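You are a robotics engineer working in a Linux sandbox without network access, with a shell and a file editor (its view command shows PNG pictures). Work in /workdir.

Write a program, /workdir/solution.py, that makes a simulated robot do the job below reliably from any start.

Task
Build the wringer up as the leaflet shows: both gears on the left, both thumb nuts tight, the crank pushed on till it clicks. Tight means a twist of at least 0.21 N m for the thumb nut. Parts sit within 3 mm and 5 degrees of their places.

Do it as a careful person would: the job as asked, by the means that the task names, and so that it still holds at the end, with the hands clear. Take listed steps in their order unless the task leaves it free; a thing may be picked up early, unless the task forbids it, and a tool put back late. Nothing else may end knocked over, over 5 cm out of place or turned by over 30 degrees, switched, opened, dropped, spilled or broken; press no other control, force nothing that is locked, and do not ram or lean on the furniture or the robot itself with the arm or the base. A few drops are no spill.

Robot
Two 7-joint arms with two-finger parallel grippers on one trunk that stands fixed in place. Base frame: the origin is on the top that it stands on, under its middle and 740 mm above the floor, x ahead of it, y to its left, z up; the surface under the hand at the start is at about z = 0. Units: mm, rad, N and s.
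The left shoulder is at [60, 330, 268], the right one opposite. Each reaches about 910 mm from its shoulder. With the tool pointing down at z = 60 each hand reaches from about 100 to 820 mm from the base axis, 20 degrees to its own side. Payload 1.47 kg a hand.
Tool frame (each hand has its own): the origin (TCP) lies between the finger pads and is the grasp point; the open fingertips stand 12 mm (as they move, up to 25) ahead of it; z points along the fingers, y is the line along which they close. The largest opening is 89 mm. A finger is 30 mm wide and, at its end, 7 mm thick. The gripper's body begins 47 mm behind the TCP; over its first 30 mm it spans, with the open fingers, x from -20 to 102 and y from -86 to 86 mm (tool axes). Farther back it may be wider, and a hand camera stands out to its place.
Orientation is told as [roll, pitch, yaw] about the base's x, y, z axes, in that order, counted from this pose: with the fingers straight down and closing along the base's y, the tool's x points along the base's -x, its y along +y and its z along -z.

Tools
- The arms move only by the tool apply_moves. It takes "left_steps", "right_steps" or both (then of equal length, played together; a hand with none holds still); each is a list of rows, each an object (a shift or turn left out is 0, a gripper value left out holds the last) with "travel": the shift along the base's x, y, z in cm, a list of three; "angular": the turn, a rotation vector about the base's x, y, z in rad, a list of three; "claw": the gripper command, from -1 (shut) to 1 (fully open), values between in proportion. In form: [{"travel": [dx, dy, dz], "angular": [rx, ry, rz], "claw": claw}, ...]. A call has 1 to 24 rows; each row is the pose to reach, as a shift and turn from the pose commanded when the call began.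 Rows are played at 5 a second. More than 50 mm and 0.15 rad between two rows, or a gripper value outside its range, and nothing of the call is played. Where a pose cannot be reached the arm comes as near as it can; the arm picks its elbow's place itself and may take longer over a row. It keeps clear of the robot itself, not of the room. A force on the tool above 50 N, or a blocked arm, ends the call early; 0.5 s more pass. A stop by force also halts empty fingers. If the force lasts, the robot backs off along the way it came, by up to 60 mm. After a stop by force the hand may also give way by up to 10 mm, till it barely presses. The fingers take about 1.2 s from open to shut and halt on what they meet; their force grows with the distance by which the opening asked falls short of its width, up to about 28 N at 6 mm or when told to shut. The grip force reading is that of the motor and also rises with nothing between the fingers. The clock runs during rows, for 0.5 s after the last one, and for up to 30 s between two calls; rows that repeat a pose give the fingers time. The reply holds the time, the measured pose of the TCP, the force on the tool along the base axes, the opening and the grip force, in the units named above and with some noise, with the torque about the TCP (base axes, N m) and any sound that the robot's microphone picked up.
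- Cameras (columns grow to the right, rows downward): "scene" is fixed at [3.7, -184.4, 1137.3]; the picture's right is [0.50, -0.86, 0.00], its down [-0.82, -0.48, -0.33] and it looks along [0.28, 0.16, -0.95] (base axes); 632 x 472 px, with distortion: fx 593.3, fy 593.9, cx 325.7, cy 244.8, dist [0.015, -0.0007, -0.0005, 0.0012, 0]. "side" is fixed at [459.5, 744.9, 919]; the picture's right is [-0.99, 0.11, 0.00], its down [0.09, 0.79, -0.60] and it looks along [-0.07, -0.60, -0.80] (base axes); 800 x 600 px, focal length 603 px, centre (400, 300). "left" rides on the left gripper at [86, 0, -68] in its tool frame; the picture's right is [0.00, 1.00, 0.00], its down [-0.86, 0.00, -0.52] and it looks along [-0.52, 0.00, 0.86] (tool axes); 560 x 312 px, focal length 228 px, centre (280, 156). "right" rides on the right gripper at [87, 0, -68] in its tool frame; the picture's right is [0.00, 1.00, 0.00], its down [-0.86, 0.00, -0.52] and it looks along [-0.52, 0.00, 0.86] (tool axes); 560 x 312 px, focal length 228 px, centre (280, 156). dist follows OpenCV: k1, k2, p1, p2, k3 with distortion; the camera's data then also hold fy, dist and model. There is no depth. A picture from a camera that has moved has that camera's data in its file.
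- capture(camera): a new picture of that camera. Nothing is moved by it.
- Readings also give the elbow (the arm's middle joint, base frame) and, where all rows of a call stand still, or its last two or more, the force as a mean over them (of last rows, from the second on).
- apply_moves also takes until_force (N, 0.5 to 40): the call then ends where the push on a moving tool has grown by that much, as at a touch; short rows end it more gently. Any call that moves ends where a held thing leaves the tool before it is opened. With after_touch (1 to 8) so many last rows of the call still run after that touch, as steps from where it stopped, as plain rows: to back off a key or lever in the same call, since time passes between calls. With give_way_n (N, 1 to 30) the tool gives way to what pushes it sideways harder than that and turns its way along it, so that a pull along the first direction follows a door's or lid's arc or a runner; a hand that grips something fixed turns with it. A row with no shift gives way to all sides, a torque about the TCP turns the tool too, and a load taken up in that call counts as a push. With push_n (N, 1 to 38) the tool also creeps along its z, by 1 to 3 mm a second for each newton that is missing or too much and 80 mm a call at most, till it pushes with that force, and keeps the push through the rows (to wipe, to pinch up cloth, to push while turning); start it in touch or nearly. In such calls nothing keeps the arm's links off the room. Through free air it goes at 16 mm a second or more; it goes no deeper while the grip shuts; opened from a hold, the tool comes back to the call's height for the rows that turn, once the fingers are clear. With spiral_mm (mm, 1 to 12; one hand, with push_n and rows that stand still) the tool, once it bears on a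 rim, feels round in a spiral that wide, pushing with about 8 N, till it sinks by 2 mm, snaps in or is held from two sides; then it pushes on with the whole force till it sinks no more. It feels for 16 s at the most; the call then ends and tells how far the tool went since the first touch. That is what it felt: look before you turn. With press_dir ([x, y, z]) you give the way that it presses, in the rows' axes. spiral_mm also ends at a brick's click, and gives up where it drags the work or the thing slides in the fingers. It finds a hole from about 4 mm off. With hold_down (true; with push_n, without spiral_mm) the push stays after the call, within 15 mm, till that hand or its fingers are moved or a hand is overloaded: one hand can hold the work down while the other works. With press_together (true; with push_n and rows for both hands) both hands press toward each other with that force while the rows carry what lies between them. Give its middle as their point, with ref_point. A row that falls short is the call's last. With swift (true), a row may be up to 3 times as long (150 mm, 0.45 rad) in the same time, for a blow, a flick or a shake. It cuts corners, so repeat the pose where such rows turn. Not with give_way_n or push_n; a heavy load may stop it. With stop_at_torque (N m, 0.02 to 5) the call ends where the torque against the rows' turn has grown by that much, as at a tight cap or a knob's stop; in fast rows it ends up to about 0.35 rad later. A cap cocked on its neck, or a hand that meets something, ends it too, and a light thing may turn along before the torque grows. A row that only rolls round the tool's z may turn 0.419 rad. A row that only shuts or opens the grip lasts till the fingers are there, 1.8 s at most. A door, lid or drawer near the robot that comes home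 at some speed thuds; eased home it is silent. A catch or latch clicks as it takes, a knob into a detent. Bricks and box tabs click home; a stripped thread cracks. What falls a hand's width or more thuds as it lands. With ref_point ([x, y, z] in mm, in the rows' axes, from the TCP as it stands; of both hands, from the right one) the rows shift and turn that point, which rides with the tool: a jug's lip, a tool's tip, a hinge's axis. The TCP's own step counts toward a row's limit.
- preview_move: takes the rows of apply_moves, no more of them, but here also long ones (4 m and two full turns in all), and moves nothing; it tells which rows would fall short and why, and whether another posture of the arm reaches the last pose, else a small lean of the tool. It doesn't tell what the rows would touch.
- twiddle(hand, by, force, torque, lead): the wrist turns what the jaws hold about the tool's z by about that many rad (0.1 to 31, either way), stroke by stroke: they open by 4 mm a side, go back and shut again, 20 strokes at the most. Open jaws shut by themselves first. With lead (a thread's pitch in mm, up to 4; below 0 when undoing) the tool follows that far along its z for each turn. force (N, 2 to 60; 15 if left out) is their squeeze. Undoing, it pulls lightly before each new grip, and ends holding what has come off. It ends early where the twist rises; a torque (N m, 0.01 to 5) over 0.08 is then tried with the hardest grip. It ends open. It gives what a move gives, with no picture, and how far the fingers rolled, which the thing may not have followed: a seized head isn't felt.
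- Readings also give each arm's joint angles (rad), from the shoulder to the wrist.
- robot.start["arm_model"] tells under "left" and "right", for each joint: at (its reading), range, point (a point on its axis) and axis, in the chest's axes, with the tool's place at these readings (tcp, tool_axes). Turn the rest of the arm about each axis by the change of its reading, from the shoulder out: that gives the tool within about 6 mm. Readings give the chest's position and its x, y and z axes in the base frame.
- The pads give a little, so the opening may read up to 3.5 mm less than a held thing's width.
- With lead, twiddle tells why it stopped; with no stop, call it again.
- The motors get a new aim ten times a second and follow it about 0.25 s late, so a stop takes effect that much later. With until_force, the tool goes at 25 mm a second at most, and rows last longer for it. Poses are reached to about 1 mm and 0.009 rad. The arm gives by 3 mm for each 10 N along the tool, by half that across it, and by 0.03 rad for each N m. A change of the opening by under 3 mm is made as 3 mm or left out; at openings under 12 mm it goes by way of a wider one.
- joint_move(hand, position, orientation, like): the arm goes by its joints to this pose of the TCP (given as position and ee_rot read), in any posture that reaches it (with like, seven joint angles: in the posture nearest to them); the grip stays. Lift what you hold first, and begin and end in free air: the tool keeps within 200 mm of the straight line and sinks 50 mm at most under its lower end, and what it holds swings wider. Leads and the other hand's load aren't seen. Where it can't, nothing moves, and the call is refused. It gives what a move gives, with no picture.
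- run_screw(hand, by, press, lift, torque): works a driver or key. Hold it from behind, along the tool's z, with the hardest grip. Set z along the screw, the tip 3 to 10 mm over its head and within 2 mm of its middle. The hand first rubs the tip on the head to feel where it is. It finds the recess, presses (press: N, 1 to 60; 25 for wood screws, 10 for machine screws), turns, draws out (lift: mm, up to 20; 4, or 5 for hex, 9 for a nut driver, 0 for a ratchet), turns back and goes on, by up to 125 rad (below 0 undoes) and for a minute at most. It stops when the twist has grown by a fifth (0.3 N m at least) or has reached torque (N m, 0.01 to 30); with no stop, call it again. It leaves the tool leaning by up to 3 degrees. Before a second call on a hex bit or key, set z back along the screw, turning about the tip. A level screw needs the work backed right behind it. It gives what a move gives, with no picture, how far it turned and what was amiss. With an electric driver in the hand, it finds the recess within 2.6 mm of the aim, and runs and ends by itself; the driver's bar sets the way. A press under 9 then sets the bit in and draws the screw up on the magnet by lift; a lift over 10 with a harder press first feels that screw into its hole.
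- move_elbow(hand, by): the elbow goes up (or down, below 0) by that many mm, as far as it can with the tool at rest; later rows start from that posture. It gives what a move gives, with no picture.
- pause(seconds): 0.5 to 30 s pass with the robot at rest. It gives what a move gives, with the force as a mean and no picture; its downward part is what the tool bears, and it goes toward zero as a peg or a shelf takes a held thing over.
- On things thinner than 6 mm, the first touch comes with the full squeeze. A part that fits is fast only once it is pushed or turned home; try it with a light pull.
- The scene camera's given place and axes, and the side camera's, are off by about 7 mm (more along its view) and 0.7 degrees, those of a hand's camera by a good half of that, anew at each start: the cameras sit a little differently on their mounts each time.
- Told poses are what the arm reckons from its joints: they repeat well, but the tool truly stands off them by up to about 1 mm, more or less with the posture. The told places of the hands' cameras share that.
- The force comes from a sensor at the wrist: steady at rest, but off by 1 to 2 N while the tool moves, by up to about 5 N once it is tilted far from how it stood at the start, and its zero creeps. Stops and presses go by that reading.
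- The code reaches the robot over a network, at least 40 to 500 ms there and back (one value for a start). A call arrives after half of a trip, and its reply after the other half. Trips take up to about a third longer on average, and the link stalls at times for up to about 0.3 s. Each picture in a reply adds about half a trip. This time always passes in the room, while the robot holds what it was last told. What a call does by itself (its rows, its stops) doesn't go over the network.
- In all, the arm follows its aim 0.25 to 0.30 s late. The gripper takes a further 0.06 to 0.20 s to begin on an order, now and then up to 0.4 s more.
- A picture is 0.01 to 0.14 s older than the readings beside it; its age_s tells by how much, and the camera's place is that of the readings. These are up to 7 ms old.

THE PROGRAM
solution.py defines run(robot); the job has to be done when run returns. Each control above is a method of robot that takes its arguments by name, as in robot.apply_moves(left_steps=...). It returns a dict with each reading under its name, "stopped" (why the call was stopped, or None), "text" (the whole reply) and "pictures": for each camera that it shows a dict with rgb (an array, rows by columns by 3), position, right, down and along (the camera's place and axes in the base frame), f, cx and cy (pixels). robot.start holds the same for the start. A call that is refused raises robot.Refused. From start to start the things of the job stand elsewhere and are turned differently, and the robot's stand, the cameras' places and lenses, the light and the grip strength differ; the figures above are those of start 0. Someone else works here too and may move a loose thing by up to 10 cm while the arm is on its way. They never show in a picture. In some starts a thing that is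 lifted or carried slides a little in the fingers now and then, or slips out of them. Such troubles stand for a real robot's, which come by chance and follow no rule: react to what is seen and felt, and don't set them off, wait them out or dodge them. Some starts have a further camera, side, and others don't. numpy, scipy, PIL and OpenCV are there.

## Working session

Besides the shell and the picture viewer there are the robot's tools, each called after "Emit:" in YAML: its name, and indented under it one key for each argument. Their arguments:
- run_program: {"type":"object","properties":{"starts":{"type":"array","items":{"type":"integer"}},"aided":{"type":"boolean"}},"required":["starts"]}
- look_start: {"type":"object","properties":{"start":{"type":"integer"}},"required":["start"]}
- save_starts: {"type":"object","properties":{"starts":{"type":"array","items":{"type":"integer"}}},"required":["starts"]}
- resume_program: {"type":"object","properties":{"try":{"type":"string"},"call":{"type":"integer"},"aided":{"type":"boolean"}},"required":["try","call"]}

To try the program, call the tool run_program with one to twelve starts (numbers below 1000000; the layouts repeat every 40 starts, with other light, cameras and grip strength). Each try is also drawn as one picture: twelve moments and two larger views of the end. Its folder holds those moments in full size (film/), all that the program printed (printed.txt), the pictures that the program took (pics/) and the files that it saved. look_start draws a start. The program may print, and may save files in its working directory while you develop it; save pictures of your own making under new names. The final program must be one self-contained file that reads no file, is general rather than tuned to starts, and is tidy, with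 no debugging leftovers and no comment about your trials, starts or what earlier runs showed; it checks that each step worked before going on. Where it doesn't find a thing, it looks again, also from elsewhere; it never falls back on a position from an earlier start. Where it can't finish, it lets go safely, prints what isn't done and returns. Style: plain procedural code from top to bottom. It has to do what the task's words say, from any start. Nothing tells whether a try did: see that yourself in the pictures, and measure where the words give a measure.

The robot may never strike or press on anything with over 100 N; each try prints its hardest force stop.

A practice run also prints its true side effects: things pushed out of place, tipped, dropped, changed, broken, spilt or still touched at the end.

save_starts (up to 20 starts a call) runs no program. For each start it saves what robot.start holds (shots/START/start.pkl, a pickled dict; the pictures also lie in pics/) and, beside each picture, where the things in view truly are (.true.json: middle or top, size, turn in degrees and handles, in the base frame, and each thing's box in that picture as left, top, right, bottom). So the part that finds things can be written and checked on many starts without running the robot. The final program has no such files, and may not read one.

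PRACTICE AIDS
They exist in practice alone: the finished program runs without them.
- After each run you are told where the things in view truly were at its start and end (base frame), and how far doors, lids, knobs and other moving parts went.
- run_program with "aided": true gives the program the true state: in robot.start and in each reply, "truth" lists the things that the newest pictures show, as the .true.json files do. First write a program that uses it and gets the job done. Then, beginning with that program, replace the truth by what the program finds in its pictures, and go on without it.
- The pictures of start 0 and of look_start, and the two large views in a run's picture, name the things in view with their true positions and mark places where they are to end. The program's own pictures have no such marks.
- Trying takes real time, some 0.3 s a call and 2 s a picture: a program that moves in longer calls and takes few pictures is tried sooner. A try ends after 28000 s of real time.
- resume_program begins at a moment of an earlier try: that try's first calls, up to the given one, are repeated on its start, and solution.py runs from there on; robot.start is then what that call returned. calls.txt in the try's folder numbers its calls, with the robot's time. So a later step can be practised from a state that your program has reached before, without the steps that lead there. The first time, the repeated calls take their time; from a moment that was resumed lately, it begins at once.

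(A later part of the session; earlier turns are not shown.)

```bash
cd /workdir; cat src/30_arm.py src/35_move.py
```

```text
# ---------------------------------------------------------------- the arms and the room that they need

# Link, place from the shoulder with all joints at zero, and radius; the left arm is the mirror image.
ARM_BALLS = np.array([
    (0, 0, 0, -290, 68), (0, 0, 0, -230, 47), (0, 0, 0, -190, 47), (0, 0, 0, -150, 47), (1, 0, 0, -100, 47),
    (1, 0, 5, -50, 51), (1, 0, 10, 0, 56), (2, 0, 68, 0, 57), (2, 0, 66, 55, 56), (2, 0, 55, 110, 55),
    (2, 0, 15, 155, 50), (2, 0, 0, 190, 48), (3, 5, 0, 225, 48), (3, 45, 10, 280, 55), (4, 52, -50, 293, 48),
    (4, 35, -52, 345, 46), (4, 0, -45, 395, 45), (4, -25, -5, 430, 47), (4, -25, 0, 465, 43),
    (5, -25, -20, 510, 32), (5, -25, -48, 550, 27), (5, -25, -48, 590, 28), (5, -25, -35, 635, 42),
    (6, -25, 20, 635, 45), (6, -65, 0, 632, 43), (6, -101, 0, 635, 45), (6, -101, 0, 675, 43),
    (6, -101, 0, 710, 41)])
ARM_LINKS = ARM_BALLS[:, 0]
MAST = solid([rod(2, 0, 0, 60, 0, 160, DARK), box(-90, 35, -45, 45, 150, 260, DARK)]
             + [rod(2, -25 - 0.25 * (z - 204), 0, 35, z - 40, z + 40, DARK) for z in range(280, 720, 80)]
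             + [box(-250, 120, -260, 260, 760, 1200, DARK)])
CLUTTER = Record(shape=solid([box(-200, 1200, -1500, 1500, -50, 45, DARK)]), pose=np.eye(4))
# Balls on a gripper, in tool axes, that the robot keeps off the axes of its bases and of its mast.
GUARDS = np.array([(0, 20, -5, 101), (0, -20, -5, 101), (0, 64, -87, 80), (0, -64, -87, 80), (94, 0, -80, 84),
                   (-28, 0, -86, 99)])
PARKED = np.array([1.3, -0.15, -1.9, 1.5, 0, 1.9, 0.7])
TRANSIT_GAP = 20
ARM_GAP = 25
WRIST_ROLL = 2.3


def model_arm(start, hand):
    model, chest = start["arm_model"][hand], np.array(start["chest position"])
    axes, points = unit(model["axis"]), np.array(model["point"]) + chest
    twists = np.zeros((7, 4, 4))
    twists[:, :3, :3] = [np.cross(np.eye(3), axis) for axis in axes]
    twists[:, :3, 3] = np.cross(points, axes)
    arm = Record(axes=axes, points=points, twists=twists, at=np.array(model["at"]), shoulder=points[1],
                 limits=np.array(model["range"]).T, tool=pose(model["tcp"] + chest, squared_up(model["tool_axes"])))
    arm.limits[:, 4] = -WRIST_ROLL, WRIST_ROLL
    places = ARM_BALLS[:, 1:4] * [1, -np.sign(arm.shoulder[1]), 1] + arm.shoulder
    upright = link_poses(arm, np.zeros((1, 7)))[0]
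    arm.balls = np.array([[*carry(invert(upright[link]), place), 1] for link, place in zip(ARM_LINKS, places)])
    return arm


def link_poses(arm, joints):
    angles = (joints - arm.at)[:, :, None, None]
    steps = np.eye(4) + np.sin(angles) * arm.twists + (1 - np.cos(angles)) * (arm.twists @ arm.twists)
    links = np.tile(np.eye(4), (len(joints), 8, 1, 1))
    for index in range(7):
        links[:, index + 1] = links[:, index] @ steps[:, index]
    return links


def tool_poses(arm, joints):
    return link_poses(arm, joints)[:, 7] @ arm.tool


def jacobians(arm, joints):
    links = link_poses(arm, joints)
    tools = links[:, 7] @ arm.tool
    axes = (links[:, :7, :3, :3] @ arm.axes[:, :, None])[..., 0]
    points = (links[:, :7, :3, :3] @ arm.points[:, :, None])[..., 0] + links[:, :7, :3, 3]
    return tools, np.concatenate([np.cross(axes, tools[:, None, :3, 3] - points) / 300, axes], 2)


def solve(arm, target, joints, rounds, wrap=False):
    """Moves each row of joints the shortest way to the tool pose; also tells which got there in good shape."""
    for _ in range(rounds):
        tools, columns = jacobians(arm, joints)
        error = np.hstack([(target[:3, 3] - tools[:, :3, 3]) / 300,
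                           Rotation.from_matrix(target[:3, :3] @ tools[:, :3, :3].transpose(0, 2, 1)).as_rotvec()])
        square = columns.transpose(0, 2, 1) @ columns
        there = np.abs(error).max(1) < 1e-3
        if there.all():
            break
        step = (columns @ np.linalg.solve(square + 1e-3 * np.eye(6), error[..., None]))[..., 0]
        joints = joints + step * np.minimum(1, 0.5 / np.maximum(np.abs(step).max(1, keepdims=True), 1e-9))
        if wrap:
            joints[:, ::2] = (joints[:, ::2] + np.pi) % (2 * np.pi) - np.pi
            joints[:, 1::2] = np.clip(joints[:, 1::2], *arm.limits[:, 1::2])
    inside = ((joints > arm.limits[0] + 0.07) & (joints < arm.limits[1] - 0.07)).all(1)
    return joints, there & inside & (np.linalg.eigvalsh(square)[:, 0] > 0.1 ** 2)


def joints_of(hand):
    return np.array(world.reading[hand + "_joint angles"])


def tool_of(hand):
    angles = Rotation.from_euler("xyz", world.reading[hand + "_ee_rot"])
    return pose(world.reading[hand + "_position"], angles.as_matrix() @ FINGERS_DOWN)


def opening_of(hand):
    return float(np.clip(world.reading[hand + "_gripper_width"], 0, WIDE_OPEN))


def hand_balls(width, load=None):
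    """The balls of a gripper and of the part in it, in tool axes."""
    rows = balls(gripper(round(width)))
    if load is None:
        return rows
    held = balls(load.shape)
    return np.vstack([rows, np.column_stack([carry(load.grip, held[:, :3]), held[:, 3]])])


def placed_balls(hand, joints, rows):
    """The centres of an arm's balls, followed by those of its hand, for each row of joints; and their radii."""
    arm = world.arms[hand]
    links = link_poses(arm, joints)
    tools = links[:, 7] @ arm.tool
    own = (links[:, ARM_LINKS] @ arm.balls[:, :, None])[..., :3, 0]
    carried = rows[:, :3] @ tools[:, :3, :3].transpose(0, 2, 1) + tools[:, None, :3, 3]
    return np.concatenate([own, carried], 1), np.concatenate([ARM_BALLS[:, 4], rows[:, 3]])


def obstacles(without=None):
    loose = [part for part in world.parts if part is not without and part.sure and part.hand is None]
    return world.fixtures + loose


def room(points, radii, things, gap=0.0):
    """How far each ball stays from the table and, beyond the gap, from the things."""
    flat, size = points.reshape(-1, 3), np.broadcast_to(radii, points.shape[:-1]).reshape(-1)
    free, size = flat[:, 2] - size, size + gap
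    for thing in things:
        local = carry(invert(thing.pose), flat)
        near = np.maximum(thing.shape.low - local, local - thing.shape.high).max(1) - size < 20
        if near.any():
            free[near] = np.minimum(free[near], distance(thing.shape, local[near]) - size[near])
    return free.reshape(points.shape[:-1])


def between(points, radii, others, other_radii):
    """The least gap between two sets of balls, for each row."""
    square = ((points ** 2).sum(-1)[..., None] + (others ** 2).sum(-1)[..., None, :]
              - 2 * points @ others.swapaxes(-1, -2))
    return (np.sqrt(np.maximum(square, 0)) - radii[:, None] - other_radii).min((-1, -2))


def hand_margins(rows):
    """The fingers may come very near to things; the rest of the hand keeps a little more."""
    return np.where((rows[:, 2] > -55) & (rows[:, 3] < 10), 0.4, 3.5)


def hand_fits(tools, rows, things, gap):
    points = np.array([carry(tool, rows[:, :3]) for tool in tools])
    return room(points, rows[:, 3] + hand_margins(rows), things, gap).min() >= 0


def claimed(hand, joints, rows):
    """The balls that the other arm has to stay out of; it may come nearest to the fixed base."""
    rows = coarse(rows)
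    points, radii = placed_balls(hand, joints, rows)
    gaps = np.concatenate([np.minimum(4 + 10 * ARM_LINKS, ARM_GAP), np.full(len(rows), ARM_GAP - 6)])
    return points.reshape(-1, 3), np.tile(radii + gaps, len(joints))


def other_arm(hand):
    other = OTHER[hand]
    return claimed(other, joints_of(other)[None], hand_balls(opening_of(other), world.load[other]))


def own_gap(points, radii):
    """How far the links of an arm stay from each other, for each row of placed balls."""
    links = np.pad(ARM_LINKS, (0, len(radii) - len(ARM_LINKS)), constant_values=7)
    pairs = (links >= 5, links <= 2), (links == 4, links <= 1), (links == 7, (links == 3) | (links == 4))
    return np.min([between(points[:, far], radii[far], points[:, near], radii[near]) for far, near in pairs], 0)


def from_columns(points):
    """The level distance of points from the nearest of the arms' bases and the mast."""
    axes = [(0, 0)] + [arm.shoulder[:2] for arm in world.arms.values()]
    return np.linalg.norm(points[..., None, :2] - axes, axis=-1).min(-1)


def column_gap(tools):
    points = GUARDS[:, :3] @ tools[:, :3, :3].transpose(0, 2, 1) + tools[:, None, :3, 3]
    beyond = points[..., 2] - np.clip(points[..., 2], 71, 277)
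    return (np.hypot(from_columns(points), beyond) - GUARDS[:, 3]).min(1)


def slack(hand, joints, rows, things, gap, company=None):
    """How much room is left beyond what is needed, for each row of joints."""
    points, radii = placed_balls(hand, joints, rows)
    margins = np.concatenate([np.full(len(ARM_LINKS), 14), hand_margins(rows)])
    moving = slice(np.count_nonzero(ARM_LINKS < 2), None)
    return np.min([room(points[:, moving], (radii + margins)[moving], things, gap).min(1),
                   own_gap(points, radii) - 6 - gap / 2,
                   column_gap(tool_poses(world.arms[hand], joints)) + 10 - gap,
                   between(points, radii, *(company or world.parking[OTHER[hand]].balls)) - gap / 4], 0)


def posture(hand, path, rows, things, gap, company=None, spare=0.0):
    """The most comfortable joints that take the tool along the poses of path, or None.

    spare is the turn in rad that the last joint has to have left to either side.
    """
    arm = world.arms[hand]
    wrist = path[-1][:3, 3] - 247 * path[-1][:3, 2] - arm.shoulder
    off_columns = column_gap(np.array(path)).min()
    if np.linalg.norm(wrist) > 725 or off_columns < -10 or not hand_fits(path, rows, things, gap):
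        return None
    heading = np.arctan2(wrist[1], wrist[0]) * arm.axes[0, 2]
    seeds = np.array([(heading - 0.5 * swivel, -0.2, swivel, 1.9, roll, bend, spin)
                      for swivel in (0, 0.5, -0.5, 1.3, -1.3) for spin in (-2.1, 0, 2.1)
                      for roll, bend in ((0, 1.5), (1.6, 1.2), (-1.6, 1.2), (0, -0.8))])
    joints, good = solve(arm, path[-1], seeds, 25, wrap=True)
    track = [joints[good & (np.abs(joints[:, 6]) < arm.limits[1, 6] - spare)]]
    for target in path[-2::-1]:
        if len(track[0]):
            joints, good = solve(arm, target, track[0], 8)
            good &= np.abs(joints - track[0]).max(1) < 0.9
            track = [step[good] for step in [joints] + track]
    track = np.stack(track, 1)
    cost = 0.5 * max(14 - off_columns, 0)
    for miss in world.misses:
        if miss.hand == hand and (np.abs(miss.path[-1] - path[-1]) < [0.2, 0.2, 0.2, 12]).all():
            track, cost = track[np.abs(track[:, 0] - miss.track[0]).max(1) > 0.25], cost + 4
    cost += (np.abs(track[:, -1]) @ [0.1, 0, 0.6, 0, 0.4, 0, 0.1]
             + 3 * np.maximum(0.35 - np.minimum(track - arm.limits[0], arm.limits[1] - track).min(1), 0).sum(1))
    cost += 0.15 * np.maximum(25 - own_gap(*placed_balls(hand, track[:, -1], rows)), 0) + 2 * (track[:, -1, 3] > 2.75)
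    for index in np.argsort(cost)[:20]:
        if slack(hand, track[index], rows, things, gap, company).min() >= 0:
            return Record(hand=hand, path=path, track=track[index], cost=cost[index], rows=rows)
    return None


def stride(changes):
    return np.linalg.norm(changes * [1, 1, 1, 1, 0.7, 0.7, 0.4], axis=-1)


def steady(tools, leash):
    """Which poses keep a load about upright and within a leash of the way between the first two."""
    places, tilts = tools[:, :3, 3], np.arccos(np.clip(-tools[:, 2, 2], -1, 1))
    offsets = (places - places[0])[:, :2]
    along = np.clip(offsets @ offsets[1] / (offsets[1] @ offsets[1] + 1), 0, 1)
    astray = np.maximum(np.linalg.norm(offsets - along[:, None] * offsets[1], axis=1), places[:, 2] - places[:2, 2].max())
    return (tilts < tilts[:2].max() + 0.4) & (astray < leash)


def route(hand, goal, longest, leash):
    """Postures from here to the goal with clear, straight joint moves between them, or None.

    longest limits the stride of the first move.
    """
    arm, start = world.arms[hand], joints_of(hand)
    rows, company = hand_balls(opening_of(hand), world.load[hand]), other_arm(hand)
    things = obstacles() + world.unknown + [CLUTTER]
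    nodes = [start, goal]
    for end, height in itertools.product((start, goal), (70, 180, 300)):
        nodes.append(solve(arm, shift(z=height) @ tool_poses(arm, end[None])[0], end[None], 10)[0][0])
    shares = world.dice.uniform(-0.1, 1.1, (300, 7))
    scatter = world.dice.normal(size=(300, 7)) * np.linspace(0.1, 0.9, 300)[:, None]
    nodes = np.clip(np.vstack([nodes, start + shares * (goal - start) + scatter]),
                    arm.limits[0] + 0.03, arm.limits[1] - 0.03)
    if world.load[hand]:
        nodes = nodes[steady(tool_poses(arm, nodes), leash)]
    free = np.concatenate([slack(hand, nodes[first:first + 30], rows, things, TRANSIT_GAP, company)
                           for first in range(0, len(nodes), 30)])
    keep = np.flatnonzero((free >= 0) | (np.arange(len(nodes)) < 2))[:70]
    nodes, free = nodes[keep], np.minimum(free[keep], 0)
    lengths = stride(nodes[:, None] - nodes) + 0.5
    lengths[0, stride(nodes - start) > longest] = np.inf

    @functools.cache
    def clear(first, second):
        sweep = np.abs(nodes[second] - nodes[first]) @ [600, 600, 500, 500, 300, 300, 130]
        share = np.linspace(0, 1, int(sweep / 25) + 3)
        joints = nodes[first] + share[:, None] * (nodes[second] - nodes[first])
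        places = tool_poses(arm, joints)[:, :3, 3]
        if (np.linalg.norm(places - places[0] - share[:, None] * (places[-1] - places[0]), axis=1).max() > 170
                or places[:, 2].min() < min(places[0, 2], places[-1, 2]) - 35):
            return False
        covered = np.linalg.norm(places[:, None] - places[[0, -1]], axis=2)
        allowed = np.minimum((free[[first, second]] - 2 + 0.15 * covered).min(1), 0)
        return all((slack(hand, joints[part::4], rows, things, TRANSIT_GAP, company) >= allowed[part::4]).all()
                   for part in range(min(4, len(joints))))

    for _ in range(500):
        before = shortest_path(lengths, indices=0, return_predecessors=True)[1]
        if before[1] < 0:
            return None
        chain = [1]
        while chain[0]:
            chain.insert(0, before[chain[0]])
        closed = next((leg for leg in itertools.pairwise(chain) if not clear(*sorted(leg))), None)
        if closed is None:
            return nodes[chain[1:]]
        lengths[closed] = lengths[closed[::-1]] = np.inf
    return None


# ---------------------------------------------------------------- moving

def act(control, **arguments):
    """Calls a control of the robot, and notices when a carried part is gone."""
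    try:
        world.reading = getattr(world.robot, control)(**arguments)
    except world.robot.Refused as reason:
        raise Refusal(str(reason)) from reason
    world.sounds += "".join(line for line in world.reading["text"].split("\n") if line.startswith("heard"))
    if control in ("joint_move", "twiddle") or world.reading["stopped"]:
        world.commanded = {hand: tool_of(hand) for hand in HANDS}
    for hand, part in world.load.items():
        gone = "left the tool" in (world.reading["stopped"] or "") and opening_of(hand) < 2
        if part is not None and (gone or opening_of(hand) < part.width - 6):
            let_go(part, sure=False)
            raise Setback(f"the {part.kind.name} left the {hand} hand")
    return world.reading


def let_go(part, sure):
    """Enters in the map that a part is no longer held."""
    world.load[part.hand] = None
    part.pose, part.hand, part.sure = tool_of(part.hand) @ part.grip, None, sure


def glide(hand, target, step=25.0, guard=None, **options):
    """Moves the tool in a straight line; tells whether it arrived without a stop."""
    if guard:
        options["until_force"] = guard
    while True:
        start = world.commanded[hand]
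        travel, spin = difference(start, target)
        count = int(max(np.linalg.norm(travel) / step, np.linalg.norm(spin) / 0.08)) + 1
        shares = np.arange(1, min(count, 24) + 1) / count
        rows = [{"travel": (travel * share / 10).tolist(), "angular": (spin * share).tolist()} for share in shares]
        expected = blend(start, target, shares[-1])
        stopped = act("apply_moves", **{hand + "_steps": rows}, **options)["stopped"]
        arrived = not stopped and apart(tool_of(hand), expected) < 6
        world.commanded[hand] = blend(expected, tool_of(hand), 0.3 if arrived else 1)
        if not arrived or count <= 24:
            return arrived


def set_opening(hand, width):
    claw = float(np.clip(2 * width / WIDE_OPEN - 1, -1, 1))
    act("apply_moves", **{hand + "_steps": [{"claw": claw}] * 2})


def go(plan):
    """Brings a hand by its joints to the start of a planned track, with the other arm out of the way."""
    hand, longest, refusals = plan.hand, np.inf, 0
    if between(*placed_balls(hand, plan.track, plan.rows), *other_arm(hand)).min() < 0:
        park(OTHER[hand])
    for attempt in range(9):
        if np.abs(joints_of(hand) - plan.track[0]).max() < 0.02:
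            return
        if refusals > 1 and plan is not world.parking[hand]:
            break
        stops = route(hand, plan.track[0], longest, 110 + 40 * attempt)
        if stops is None:
            if attempt == 1 and plan is not world.parking[hand] and not world.way_out[OTHER[hand]]:
                park(OTHER[hand])
            continue
        for joints, tool in zip(stops, tool_poses(world.arms[hand], stops)):
            angles = Rotation.from_matrix(tool[:3, :3] @ FINGERS_DOWN).as_euler("xyz")
            try:
                reply = act("joint_move", hand=hand, position=tool[:3, 3].tolist(), orientation=angles.tolist(),
                            like=joints.tolist())
            except Refusal:
                longest = max(0.6 * stride(joints - joints_of(hand)), 0.45)
                refusals += np.allclose(joints, plan.track[0])
                break
            longest = np.inf
            if reply["stopped"]:
                raise Setback(f"the {hand} arm was stopped on its way: {reply['stopped']}")
        else:
            return
    world.misses.append(plan)
    raise Setback(f"no clear way for the {hand} arm")


def park(hand):
    go(world.parking[hand])


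def plan_parking(hand):
    track, rows = PARKED[None], hand_balls(WIDE_OPEN)
    return Record(hand=hand, path=tool_poses(world.arms[hand], track), track=track, rows=rows,
                  balls=claimed(hand, track, rows))


def camera_pose(target, reach, heading, dip, roll=0):
    """A camera that looks at the target from a distance, along a heading and so many degrees downward."""
    level = pose(rotation=np.column_stack([-Y, -Z, X]))
    return pose(target) @ turn(Z, heading) @ turn(Y, dip) @ level @ turn(Z, roll) @ shift(z=-reach)


def aim(hand, camera, company=None):
    """A plan that puts a hand's camera at this pose, or None."""
    tool = camera @ invert(world.lenses[hand] @ world.mounts[hand])
    return posture(hand, [tool], hand_balls(WIDE_OPEN), obstacles() + world.unknown + [CLUTTER], TRANSIT_GAP, company)


def aims(hand, target, stances, company=None):
    """The plans that look at a target from all round, for pairs of distance and dip."""
    cameras = [camera_pose(target, reach, heading, dip, roll)
               for (reach, dip), heading, roll in itertools.product(stances, range(0, 360, 45), (0, 180))]
    return list(filter(None, (aim(hand, camera, company) for camera in cameras)))


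def effort(plan):
    return plan.cost + 0.15 * np.abs(plan.track[0] - joints_of(plan.hand)).max()


def go_to_any(plans):
    """Opens the hand at the first of these plans that can be reached; gives that hand in a list, or none."""
    for plan in plans[:4]:
        with contextlib.suppress(Setback):
            go(plan)
            if opening_of(plan.hand) < WIDE_OPEN - 4:
                set_opening(plan.hand, WIDE_OPEN)
            return [plan.hand]
    return []


def view_from(plans):
    return snap(*go_to_any(plans))


def wake_up(robot):
    start = robot.start
    world.robot, world.reading, world.dice = robot, start, np.random.default_rng(0)
    world.arms = {hand: model_arm(start, hand) for hand in HANDS}
    world.mounts, world.load = {hand: np.eye(4) for hand in HANDS}, dict.fromkeys(HANDS)
    world.lenses = {hand: invert(tool_of(hand)) @ told_camera(start["pictures"][hand]) for hand in HANDS}
    world.optics = {hand: {"focal": picture["f"], "centre": np.array([picture["cx"], picture["cy"]]) - 0.5,
                           "size": np.array(picture["rgb"].shape[1::-1])}
                    for hand, picture in start["pictures"].items()}
    world.parts, world.racks, world.unknown, world.fixtures = [], [], [], [Record(shape=MAST, pose=np.eye(4))]
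    world.way_out, world.misses, world.sounds = dict.fromkeys(HANDS), [], ""
    world.commanded = {hand: tool_of(hand) for hand in HANDS}
    world.parking = {hand: plan_parking(hand) for hand in HANDS}
```

```bash
cd /workdir; cat src/40_see.py src/45_map.py
```

```text
# ---------------------------------------------------------------- pictures

# Hue and its leeway in degrees, and the saturation from which a colour counts, against the table's grey.
COLOURS = {GREEN: (135, 36, 0.22), BRASS: (36, 16, 0.36), BLUE: (222, 24, 0.34), RED: (5, 11, 0.45),
           ORANGE: (19, 8, 0.5), TAN: (31, 9, 0.36), CREAM: (44, 22, 0.12)}
OPPONENTS = np.array([[0.25, 0.25, 0.25], [1.2, -1.2, 0], [0.5, 0.5, -1]], np.float32).T


def told_camera(picture):
    return pose(picture["position"], squared_up([picture["right"], picture["down"], picture["along"]]))


def outlook(hand, *moves):
    """Where a hand's camera is and what of the robot stands before it, now or after moves of hands to joints."""
    stance = {side: joints_of(side) for side in HANDS}
    tools, widths = {side: tool_of(side) for side in HANDS}, {side: opening_of(side) for side in HANDS}
    for side, joints in moves:
        stance[side], tools[side] = joints, tool_poses(world.arms[side], joints[None])[0]
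        widths[side] = widths[side] if world.load[side] else WIDE_OPEN
    arms = [placed_balls(side, stance[side][None], np.zeros((0, 4))) for side in HANDS]
    return Record(hand=hand, tool=tools[hand], camera=tools[hand] @ world.lenses[hand] @ world.mounts[hand],
                  **world.optics[hand],
                  screens=[Record(shape=gripper(round(widths[side]), side != hand), pose=tools[side])
                           for side in HANDS],
                  balls=np.vstack([np.column_stack([points[0], radii]) for points, radii in arms]))


def make_view(hand, picture):
    """The outlook with its picture, whose colours are set against the table's grey."""
    rgb = cv2.GaussianBlur(picture["rgb"].astype(np.float32), (0, 0), 0.7) + 2
    level = rgb.mean(2)
    grey = (np.abs(np.log(rgb / level[..., None])).max(2) < 0.16) & (level > 60) & (rgb.max(2) < 245)
    if grey.sum() > 500:
        rgb = rgb / np.median(rgb[grey & (level >= np.median(level[grey]))], 0)
    else:
        rgb = rgb / np.percentile(level, 80)
    view = outlook(hand)
    view.told = told_camera(picture)
    view.camera = view.told @ world.mounts[hand]
    view.hsv, view.opponent, view.likeness = cv2.cvtColor(np.float32(rgb), cv2.COLOR_RGB2HSV), rgb @ OPPONENTS, {}
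    view.glare = np.clip(level / 25 - 7.9, 0, 1) * np.clip(view.hsv[..., 2] * 8 - 9, 0, 1)
    return view


def snap(*hands):
    act("pause", seconds=0.5)
    return [make_view(hand, world.robot.capture(camera=hand)["pictures"][hand]) for hand in hands]


def likeness(view, tint):
    """From 0 to 1, how well each pixel suits a tint."""
    if tint not in view.likeness:
        hue, saturation, value = view.hsv.transpose(2, 0, 1)
        if tint in COLOURS:
            wanted, leeway, least = COLOURS[tint]
            off = ((hue - wanted + 180) % 360 - 180) / leeway
            suits = np.exp(-off ** 4) * np.clip(saturation / least * 1.4 - 0.8, 0, 1) * np.clip(value * 14 - 0.8, 0, 1)
        else:
            suits = np.clip(value * 5 - 0.8, 0, 1)
        if tint in (BRASS, RED, TAN, CREAM):
            suits = np.maximum(suits, view.glare)
        if tint in (STEEL, CREAM, WHITE):
            suits = suits * np.clip(5 - saturation * 10, 0, 1)
        view.likeness[tint] = (np.clip(2 - value * 3, 0, 1) if tint == DARK else suits).astype(np.float32)
    return view.likeness[tint]


def project(view, points):
    local = carry(invert(view.camera), points)
    depth = np.maximum(local[..., 2], 1e-3)
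    return local[..., :2] / depth[..., None] * view.focal + view.centre, depth


def on_level(view, pixels, height):
    """Where the rays through these pixels come down to a height."""
    rays = np.column_stack([(pixels - view.centre) / view.focal, np.ones(len(pixels))]) @ view.camera[:3, :3].T
    eye = view.camera[:3, 3]
    return eye + rays * ((eye[2] - height) / np.maximum(-rays[:, 2], 1e-3))[:, None]


def sample(image, pixels):
    return map_coordinates(image, [pixels[..., 1], pixels[..., 0]], order=1, mode="nearest")


def in_sight(view, points, things, rim=4):
    """Which points lie in the picture with neither the robot nor one of the things before them."""
    pixels, depth = project(view, points)
    seen = (depth > 25) & (pixels > rim).all(1) & (pixels < view.size - 1 - rim).all(1)
    eye = view.camera[:3, 3]
    for grow, group in ((0.8, view.screens), (-0.2, things)):
        for thing in group:
            back = invert(thing.pose)
            seen[seen] = ~blocked(thing.shape, carry(back, eye), carry(back, points[seen]), grow)
    rays, centres = points[seen] - eye, view.balls[:, :3] - eye
    length = np.linalg.norm(rays, axis=1, keepdims=True)
    along = np.clip(rays @ centres.T / length, 0, length)
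    seen[seen] = ((centres ** 2).sum(1) - along * (2 * rays @ centres.T / length - along)
                  > (view.balls[:, 3] + 4) ** 2).all(1)
    return seen


# ---------------------------------------------------------------- fitting solids to edges

def visible_edges(view, thing, others, spacing=2.5):
    """Points along the edges of a thing that the view shows, with their normals in the picture."""
    shape, eye = thing.shape, carry(invert(thing.pose), view.camera[:3, 3])
    rows = np.vstack([creases(shape), limbs(shape, eye)])
    pixel = np.linalg.norm(rows[:, :3] - eye, axis=1) / view.focal
    rows = rows[np.diff(np.floor(np.cumsum(np.minimum(EDGE_STEP / pixel / spacing, 1))), prepend=0) > 0]
    rows = rows[in_sight(view, carry(thing.pose, rows[:, :3]), [thing, *others])]
    rays = rows[:, :3] - eye
    across = np.cross(unit(rays), rows[:, 3:6])
    weight = np.linalg.norm(across, axis=1)
    across = unit(across * np.sign((across * rows[:, 6:9]).sum(1, keepdims=True)))
    pixel = np.linalg.norm(rays, axis=1, keepdims=True) / view.focal
    contour, near_contour = (~blocked(shape, eye, eye + 3 * (rays + across * step), 0) for step in (0.3, 3 * pixel))
    use = (contour | ~near_contour) & (weight > 0.25)
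    points = carry(thing.pose, rows[use, :3])
    pixels, depth = project(view, points)
    along = unit(project(view, points + 0.1 * rows[use, 3:6] @ thing.pose[:3, :3].T)[0] - pixels)
    normal = along[:, ::-1] * [1, -1]
    outward = project(view, points + 0.1 * across[use] @ thing.pose[:3, :3].T)[0] - pixels
    normal *= np.sign((normal * outward).sum(1, keepdims=True))
    slope = np.column_stack([normal * view.focal, -(normal * (pixels - view.centre)).sum(1)]) / depth[:, None]
    return Record(points=points, pixels=pixels, normal=normal, slope=slope @ view.camera[:3, :3].T,
                  tint=rows[use, 9].astype(int), contour=contour[use],
                  weight=weight[use] * np.where(contour[use], 1, 0.5) * np.clip(EDGE_STEP / pixel[use, 0] / 2, 1, 2))


def edge_profiles(view, edges, reach):
    """For steps along each normal: where exactly an edge peaks there, and how much it looks like the thing's."""
    steps = np.arange(-reach - 2, reach + 2.1, 0.5)
    pixels = edges.pixels[:, None] + steps[:, None] * edges.normal[:, None]
    colour = np.stack([sample(view.opponent[..., channel], pixels) for channel in range(3)], 2)
    suits = np.zeros(pixels.shape[:2])
    for tint in set(edges.tint):
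        suits[edges.tint == tint] = sample(likeness(view, tint), pixels[edges.tint == tint])
    change = np.linalg.norm(colour[:, 4:-2] - colour[:, 2:-4], axis=2)
    before, here, after = change[:, :-2], change[:, 1:-1], change[:, 2:]
    inner, outer = suits[:, :-8], suits[:, 8:]
    lone = (edges.contour & (edges.tint != WHITE) & (edges.tint != STEEL))[:, None]
    strength = here / np.clip(colour[:, 4:-4, 0] + 0.3, 0.5, 1)
    strength = np.clip(strength / 0.08 - 0.2, 0, 1) * (0.7 + 0.3 * np.minimum(strength / 0.25, 1))
    merit = (here >= before) & (here > after)
    merit = merit * strength * np.minimum(1.3 * inner, 1) * (1 - 0.6 * outer * lone)
    return steps[4:-4] + 0.25 * (before - after) / np.minimum(before - 2 * here + after, -1e-6), merit


def twist_rows(edges, pivot):
    """How far each edge point moves in the picture for a shift and a turn in the pivot's axes."""
    axes = pivot[:3, :3]
    return np.hstack([edges.slope @ axes, np.cross(edges.points - pivot[:3, 3], edges.slope) @ axes])


def leeway(mm, degrees):
    return np.concatenate([np.broadcast_to(mm, 3), np.radians(np.broadcast_to(degrees, 3))])


def fit(views, thing, spread, reaches, pivot=None, anchors=(), others=(), view_spread=(0.05, 0.01),
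        mount_spread=(0.01, 0.005)):
    """Moves a thing, the hands and their cameras, each within its spread, till the edges suit the pictures.

    spread holds in the pivot's axes. The anchors stand still and lend their edges; the others only hide.
    A thing in a hand goes with that hand's view. Gives the thing's pose, the share of its outline that
    the pictures bear out, its uncertainty and the corrections of the cameras' mounts.
    """
    pivot = pose(middle(thing)) if pivot is None else pivot
    spreads = np.concatenate([spread] + [leeway(*mount_spread)] * 2 + [leeway(*view_spread)] * len(views))
    change = np.zeros((len(spreads) // 6, 6))
    links = [[(3 + index, view.tool), (1 + HANDS.index(view.hand), view.camera)] for index, view in enumerate(views)]
    own_links = [link[0] for link, view in zip(links, views) if view.hand == getattr(thing, "hand", None)][-1:]
    own_links.append((0, pivot))

    def moved(start, chain):
        for block, about in chain[::-1]:
            start = nudge(about, change[block]) @ invert(about) @ start
        return start

    for reach in reaches:
        now = Record(shape=thing.shape, pose=moved(thing.pose, own_links))
        rows, found, merit, weight, outline = [], [], [], [], []
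        for view, chain in zip(views, links):
            view = Record(**{**vars(view), "camera": moved(view.camera, chain)})
            for subject in (now, *anchors):
                edges = visible_edges(view, subject, [one for one in (now, *anchors, *others) if one is not subject],
                                      2.5 if subject is now else 5)
                block_rows = np.zeros((len(edges.points), *change.shape))
                for sign, (block, about) in [(-1, link) for link in chain] + [(1, link) for link in own_links]:
                    if sign < 0 or subject is now:
                        block_rows[:, block] += sign * twist_rows(edges, about)
                places, merits = edge_profiles(view, edges, reach)
                rows.append(block_rows.reshape(-1, len(spreads)))
                found.append(places)
                merit.append(merits)
                weight.append(edges.weight * np.where(edges.tint == STEEL, 0.4, 1))
                outline.append(edges.contour * np.where(edges.tint == thing.shape.tint[0], 1, 0.5) * (subject is now))
        rows, found, merit, weight, outline = map(np.concatenate, (rows, found, merit, weight, outline))
        step, every = np.zeros(len(spreads)), np.arange(len(rows))
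        for width in reach * np.array([0.6, 0.5, 0.4, 0.3]):
            scores = merit * np.exp(-0.5 * ((found - (rows @ step)[:, None]) / width) ** 2)
            best = scores.argmax(1)
            weighted = rows.T * (weight * scores[every, best] / max(width, 0.8) ** 2)
            information = weighted @ rows + np.diag(spreads ** -2.0)
            step = np.linalg.solve(information, weighted @ found[every, best] - change.ravel() / spreads ** 2)
        change += step.reshape(-1, 6)
    borne = (merit * (np.abs(found - (rows @ step)[:, None]) < 1.2)).max(1, initial=0)
    return Record(pose=moved(thing.pose, own_links), support=np.minimum(borne / 0.5, 1) @ outline / (outline.sum() + 2),
                  seen=outline.sum(), doubt=np.sqrt(np.diag(np.linalg.inv(information))[:6]),
                  mounts={hand: nudge(np.eye(4), change[1 + index]) for index, hand in enumerate(HANDS)})


# ---------------------------------------------------------------- finding things

def rested(kind, down, height=0):
    """The pose of a kind that lies with this direction down, its middle over the origin."""
    axis = np.cross(down, -Z)
    tilt = turn(unit(axis) if axis.any() else Y, np.degrees(np.arccos(np.clip(down @ -Z, -1, 1))))
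    points = carry(tilt, hulls(kind.shape).reshape(-1, 3))
    centre = carry(tilt, (kind.shape.low + kind.shape.high) / 2)
    return shift(-centre[0], -centre[1], height - points[:, 2].min()) @ tilt


def open_ground(view, things, within=950):
    """The pixels that show the table's level with nothing known before it."""
    columns, lines = np.meshgrid(*(np.arange(1.5, size, 4) for size in view.size))
    points = on_level(view, np.column_stack([columns.ravel(), lines.ravel()]), 11)
    free = in_sight(view, points, things, 0) & (np.linalg.norm(points - view.camera[:3, 3], axis=1) < within)
    return cv2.resize(free.reshape(lines.shape).astype(np.float32), tuple(view.size)) > 0.99


def brightness(view, tint):
    """A picture in which things of a tint stand out as bright."""
    if tint in (WHITE, CREAM):
        pale = np.log(view.hsv[..., 2] + 0.15) * 2.5 + likeness(view, CREAM) * 0.3
        return pale - 2 * (1 - likeness(view, WHITE))
    return likeness(view, tint)


def outline_match(view, kind, free, place, lies, slide):
    """Slides each way to lie over the level around a place; gives for each the best score and its pose.

    The score is the share of the outline that lies on a step up to the kind's colour.
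    """
    eye, size = view.camera[:3, 3], np.linalg.norm(kind.shape.high - kind.shape.low)
    cell = max(project(view, place)[1] / view.focal * 0.8, size / 90)
    pieces = hulls(kind.shape)[kind.shape.tint == kind.tint]
    outlines = []
    for lie in lies:
        rays = carry(shift(*place[:2]) @ lie, pieces) - eye
        outlines.append((eye + rays * (place[2] - eye[2]) / np.minimum(rays[..., 2:], -20) - place)[..., :2] / cell)
    half, margin = int(min(np.abs(outlines).max(), 120)) + 2, int(slide / cell) + 1
    grid = np.arange(-half - margin, half + margin + 1) * cell
    pixels = project(view, place + np.stack([*np.meshgrid(grid, grid), np.zeros((len(grid),) * 2)], 2))[0]
    pixels = pixels.astype(np.float32)
    flat = cv2.remap(brightness(view, kind.tint), pixels, None, cv2.INTER_LINEAR, borderMode=cv2.BORDER_REPLICATE)
    known = cv2.remap(free.astype(np.float32), pixels, None, cv2.INTER_LINEAR)
    down, right = np.gradient(cv2.GaussianBlur(flat, (0, 0), 0.8))
    scale = known / np.maximum(np.hypot(down, right), 0.14)
    flux = -np.gradient(down * scale, axis=0) - np.gradient(right * scale, axis=1)
    filled = (np.clip(flat, 0, 1) - 1) * known if kind.tint in COLOURS and kind.tint != CREAM else 0 * flat
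    results = []
    for lie, outline in zip(lies, outlines):
        stencil = np.zeros((2 * half + 1,) * 2, np.uint8)
        for piece in outline:
            cv2.fillConvexPoly(stencil, cv2.convexHull(np.round((piece + half) * 16).astype(np.int32)), 1, shift=4)
        stencil = cv2.GaussianBlur(stencil.astype(np.float32), (0, 0), 0.6)
        length = np.hypot(*np.gradient(stencil)).sum() + 1
        scores = cv2.matchTemplate(flux / length + filled / (stencil.sum() + 1), stencil, cv2.TM_CCORR)
        line, column = np.unravel_index(scores.argmax(), scores.shape)
        results.append((float(scores.max()), shift(*place[:2] + (np.array([column, line]) - margin) * cell) @ lie))
    return results


def detect(view, kind, free, near, lie, angles, slide):
    """The best score and pose of a thing of this kind that lies so near a place."""
    found = shift(*near[:2]) @ lie
    for turns, reach in ((angles, slide), ((-6, -3, 0, 3, 6) if len(angles) > 1 else (0,), 8)):
        place = middle(Record(shape=kind.shape, pose=found))
        lies = [turn(Z, angle) @ shift(*-place[:2]) @ found for angle in turns]
        score, found = max(outline_match(view, kind, free, place, lies, reach), key=lambda one: one[0])
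    return score, found


def search_upright(views, kind, xs, ys):
    """Tries a large thing at each place of a grid, facing the robot, and fits it where its edges step most."""
    rows = creases(kind.shape)
    rows = rows[rows[:, 9] == kind.tint]
    rows = rows[::len(rows) // 90]
    pairs = np.stack([rows[:, :3] - 7 * rows[:, 6:9], rows[:, :3] + 7 * rows[:, 6:9]])
    grid = np.array([(x, y, 0) for x in xs for y in ys], np.float32)
    images = [np.pad(np.where(open_ground(view, [], 1e9), brightness(view, kind.tint), np.nan), 1,
                     constant_values=np.nan) for view in views]
    best = -np.inf, None
    for angle in range(-12, 13, 3):
        lie, total = turn(Z, angle) @ rested(kind, kind.rests[0]), 0
        for view, image in zip(views, images):
            pixels = project(view, carry(lie, pairs)[:, :, None] + grid)[0]
            pixels = np.clip(pixels + 1.5, 0, view.size + 1).astype(int)
            inner, outer = image[pixels[..., 1], pixels[..., 0]]
            total = total + np.nansum(np.clip(inner - outer, -0.5, 0.5), 0)
        best = max(best, (total.max(), pose(grid[total.argmax()]) @ lie), key=lambda one: one[0])
    return fit(views, Record(shape=kind.shape, pose=best[1]), leeway((10, 10, 1), (0.2, 0.2, 3)), (6, 4, 3, 2),
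               mount_spread=(2, 0.3))


def plan_look(target, reach, span, aside_of):
    """Plans for a steep, clear view of the ground within span of the target, well aside of some cameras."""
    ground = target + span * np.array([X, Y, -X, -Y, 0 * X])
    plans = []
    for farther, dip in ((1, 80), (1, 62), (1.3, 80), (1, 48), (1.3, 60), (1.6, 72), (1.5, 42)):
        for plan in aims("left", target, [(reach * farther, dip)]) + aims("right", target, [(reach * farther, dip)]):
            view = outlook(plan.hand, (plan.hand, plan.track[0]))
            view.screens = [view.screens[HANDS.index(plan.hand)]]
            if all(unit(target - camera[:3, 3]) @ view.camera[:3, 2] < 0.86 for camera in aside_of):
                plan.hidden = 1 - in_sight(view, ground, tall_things()).mean()
                plan.cost += 4 * plan.hidden + farther - dip / 40
                plans.append(plan)
        if any(plan.hidden == 0 for plan in plans):
            break
    return sorted(plans, key=effort)


# ---------------------------------------------------------------- the map of the table

def new_part(kind, place=None):
    return Record(kind=kind, shape=kind.shape, pose=place, hand=None, sure=False, fitted=False, support=0)


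def is_large(kind):
    return np.max(kind.shape.high - kind.shape.low) > 60


def heading_of(matrix):
    return np.degrees(np.arctan2(-matrix[0, 1], matrix[1, 1]))


def tall_things(without=None):
    return [thing for thing in obstacles(without) if thing.shape.high[2] > 45]


def map_cells(height):
    xs, ys = np.arange(0, 800, MAP_CELL), world.frame.pose[1, 3] + np.arange(-WORK_SPAN, WORK_SPAN, MAP_CELL)
    return np.stack(np.broadcast_arrays(xs[:, None], ys, float(height)), 2)


def overhead(views, height):
    """The mean of the views as seen from straight above, sharp at one height, without the known things."""
    points, total, weights = map_cells(height), 0, 1e-9
    for view in views:
        pixels, depth = project(view, points)
        pixels = pixels.astype(np.float32)
        weight = cv2.remap(open_ground(view, obstacles()).astype(np.float32), pixels, None, cv2.INTER_LINEAR)
        weight = (weight * (depth > 50) * (300 / np.maximum(depth, 100)) ** 2)[..., None]
        total = total + weight * cv2.remap(cv2.cvtColor(view.hsv, cv2.COLOR_HSV2RGB), pixels, None, cv2.INTER_LINEAR)
        weights = weights + weight
    return Record(points=points, known=weights[..., 0] > 0.01, likeness={}, glare=0,
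                  hsv=cv2.cvtColor(np.float32(total / weights), cv2.COLOR_RGB2HSV))


def table_top(views):
    """Which cells of the map lie on the table."""
    plan = overhead(views, 0)
    grey = cv2.erode(np.uint8(plan.known & (plan.hsv[..., 1] < 0.3)), np.ones((5, 5), np.uint8))
    outline = max(cv2.findContours(grey, cv2.RETR_EXTERNAL, cv2.CHAIN_APPROX_SIMPLE)[0], key=cv2.contourArea)
    return cv2.fillConvexPoly(0 * grey, cv2.convexHull(outline), 1) > 0


def leads(views, kind):
    """Places where the map shows a patch of a kind's colour and size, the likeliest first."""
    points = carry(rested(kind, kind.rests[0], kind.rack), hulls(kind.shape)[kind.shape.tint == kind.tint])
    extent, large = np.ptp(points, axis=(0, 1))[:2], is_large(kind)
    plan = overhead(views, points[..., 2].mean() if large else 10)
    bright = brightness(plan, kind.tint)
    if kind.tint in (WHITE, CREAM):
        bright = np.clip(bright - np.median(bright[plan.known]), -0.2, 1)
    bright, extent = np.float32(bright * plan.known * world.table), extent if large else np.minimum(extent, 20)
    scores = []
    for angle in range(0, 180, 6 if large else 180):
        core, whole = (cv2.fillConvexPoly(np.zeros((121, 121), np.float32), np.int32(
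            cv2.boxPoints(((60, 60), extent / MAP_CELL + rim, angle)).round()), 1) for rim in (0, 9))
        scores.append(cv2.filter2D(bright, -1, core / core.sum() - 0.7 * (whole - core) / (whole - core).sum()))
    scores, places = np.max(scores, 0), []
    while len(places) < 12 and scores.max() > 0.08:
        places.append(plan.points[np.unravel_index(scores.argmax(), scores.shape)])
        scores[np.linalg.norm(plan.points - places[-1], axis=2) < (40 if large else 26)] = 0
    return places


def showing(views, thing, most=4):
    """The nearest views in which a good part of the thing is in sight."""
    points = carry(thing.pose, balls(thing.shape)[:, :3])
    shares = [in_sight(view, points, tall_things(thing)).mean() for view in views]
    ranges = [apart(view.camera, thing.pose) / max(share, 0.01) for view, share in zip(views, shares)]
    return [views[index] for index in np.argsort(ranges)[:most] if shares[index] > 0.3]


def examine(views, part, reaches=(5, 3, 2), slide=6):
    """Fits a lying part to the views that show it."""
    views, part.support = showing(views, part), 0
    if views:
        loose = part.kind is BOARD
        upright = pose(middle(part)) @ turn(Z, heading_of(part.pose))
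        spread = leeway((slide, slide, 2 if loose else 0.4), (0.7, 2, 4) if loose else (0.5, 0.5, 10))
        result = fit(views, part, spread, reaches, upright, others=tall_things(part), view_spread=(0.6, 0.08))
        part.pose, part.support = result.pose, result.support


def identify(views, place, kinds):
    """The part, of one of these kinds and lying in any way, that suits the views best near a place."""
    guesses = []
    for view, kind in itertools.product(views, kinds):
        free, slide = open_ground(view, obstacles()), 38 if is_large(kind) else 22
        centre = pose(kind.shape.centre[kind.shape.tint == kind.tint].mean(0))
        for down, height in itertools.product(kind.rests, {kind.rack, 0}):
            angles = np.arange(0, max(kind.turns, 1) if down @ Z < -0.99 else 360, 10)
            score, found = detect(view, kind, free, place, rested(kind, down, height), angles, slide)
            guesses.append((score, new_part(kind, found)))
            if kind.turns == 360:
                about = pose((found @ centre)[:3, 3])
                guesses.append((score, new_part(kind, about @ HALF_TURNS[1] @ invert(about) @ found)))
    parts = [part for _, part in sorted(guesses, key=lambda guess: -guess[0])[:6 * len(views)]]
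    for part in parts:
        examine(views, part)
    return max(parts, key=lambda part: part.support + 0.04 * part.pose[2, 2])


def missing(kinds):
    return [part for part in world.parts if part.kind in kinds and not part.sure]


def claim(found):
    """Enters a sighting in the map, with the rack that it lies on."""
    for part in missing([found.kind])[:1]:
        part.pose, part.support, part.sure = found.pose, found.support, True
        if part.kind.turns == 180 and part.pose[1, 1] < 0:
            part.pose = part.pose @ HALF_TURNS[1]
        level = pose(part.pose[:3, 3]) @ turn(Z, heading_of(part.pose))
        if part.kind.rack and carry(part.pose, corners(part.shape))[:, 2].min() > 7:
            world.racks.append(Record(shape=CRADLE if part.kind in (DRIVEN, TOP) else RACK, pose=level))


def look_closely(place, kinds):
    """Looks at a place, from up to three sides, till it is clear what lies there; gives the views."""
    views = []
    for enough in (0.86, 0.74, 0.62):
        more = view_from(plan_look(place, 280 if is_large(kinds[0]) else 200, 25, [view.camera for view in views]))
        if not more:
            break
        views += more
        found = identify(views, place, kinds)
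        if found.support > enough:
            claim(found)
        if not 0.25 + 0.1 * len(views) < found.support <= enough:
            break
    return views


def follow_leads(views):
    fresh = []
    for kinds in FAMILIES:
        if views and missing(kinds):
            for place in leads(views, kinds[0])[:len(missing(kinds)) + 2]:
                if missing(kinds) and room(place[None], 0, [part for part in world.parts if part.sure]) > 4:
                    fresh += look_closely(place, kinds)
    return fresh


def survey(centre, scatter):
    """Views of the whole table from high above."""
    views = []
    for hand in HANDS:
        side = np.sign(world.arms[hand].shoulder[1])
        for x, y in ((190, 560), (470, 500), (470, 170), (200, 130)):
            target = np.array([x, centre + side * y, 0]) + world.dice.uniform(-1, 1, 3) * [scatter, scatter, 0]
            views += view_from(sorted(aims(hand, target, ((450, 85), (520, 70))), key=effort))
        park(hand)
    return views


def calibrate(views):
    """Looks at the frame from very different sides, to learn how the cameras sit on the hands."""
    for hand in HANDS:
        plans = aims(hand, middle(world.frame), ((290, 55), (300, 85), (380, 45), (480, 35)))
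        chosen = sorted(plans, key=effort)[:1]
        while len(chosen) < min(5, len(plans)):
            chosen.append(max(plans, key=lambda plan: min(
                np.linalg.norm(difference(plan.path[0], other.path[0])[1]) for other in chosen) - 0.5 * plan.cost))
        views += [view for plan in chosen for view in view_from([plan])]
        park(hand)
    result = fit(views, world.frame, leeway((5, 5, 0.6), (0.05, 0.05, 2)), (6, 4, 3, 2, 2), others=[world.leaflet],
                 view_spread=(0.5, 0.08), mount_spread=((3, 3, 6), 0.4))
    world.frame.pose, world.mounts = result.pose, result.mounts
    for view in views:
        view.camera = view.told @ world.mounts[view.hand]


def map_table():
    """Finds the frame, the leaflet and the parts. What lies beyond them is kept clear of, unseen."""
    world.unknown = [Record(shape=solid([box(220, 1200, -1500, 1500, 0, 270, DARK)]), pose=np.eye(4))]
    for hand in HANDS:
        park(hand)
    views = []
    for scatter in (0, 80, 120):
        views += survey(0, scatter)
        frame = search_upright(views, FRAME, np.arange(150, 650, 10), np.arange(-600, 600, 10))
        x, y = frame.pose[:2, 3]
        leaflet = search_upright(views, LEAFLET, x + np.arange(100, 500, 10), y + np.arange(-300, 300, 10))
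        if min(frame.support, leaflet.support) > 0.4:
            break
    else:
        raise Setback("the frame and its leaflet were not found")
    world.frame = Record(shape=FRAME.shape, pose=frame.pose)
    world.leaflet = Record(shape=LEAFLET_STAND, pose=shift(*leaflet.pose[:2, 3]) @ turn(Z, heading_of(leaflet.pose)))
    world.unknown = [Record(shape=solid([box(220, 1200, side * WORK_SPAN, side * 2000, 0, 270, DARK)]), pose=shift(y=y))
                     for side in BOTH]
    world.fixtures += [world.frame, world.leaflet]
    calibrate(views)
    world.table = table_top(views)
    world.unknown = [zone for zone, rim in zip(world.unknown, (-8, 8)) if world.table[:, rim].any()]
    world.parts = [new_part(kind) for kind in KINDS for _ in range(kind.count)]
    follow_leads(follow_leads(views))


def find_again(part):
    """Looks for a part where it was last known to be, and then all over the table."""
    for scatter in (None, 40, 80, 120):
        if scatter:
            views = survey(np.clip(world.frame.pose[1, 3], -200, 200), scatter)
        else:
            views = [] if part.pose is None else view_from(plan_look(middle(part) * [1, 1, 0], 360, 110, []))
        follow_leads(views)
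        if part.sure:
            return
    raise Setback(f"the {part.kind.name} was not found")
```

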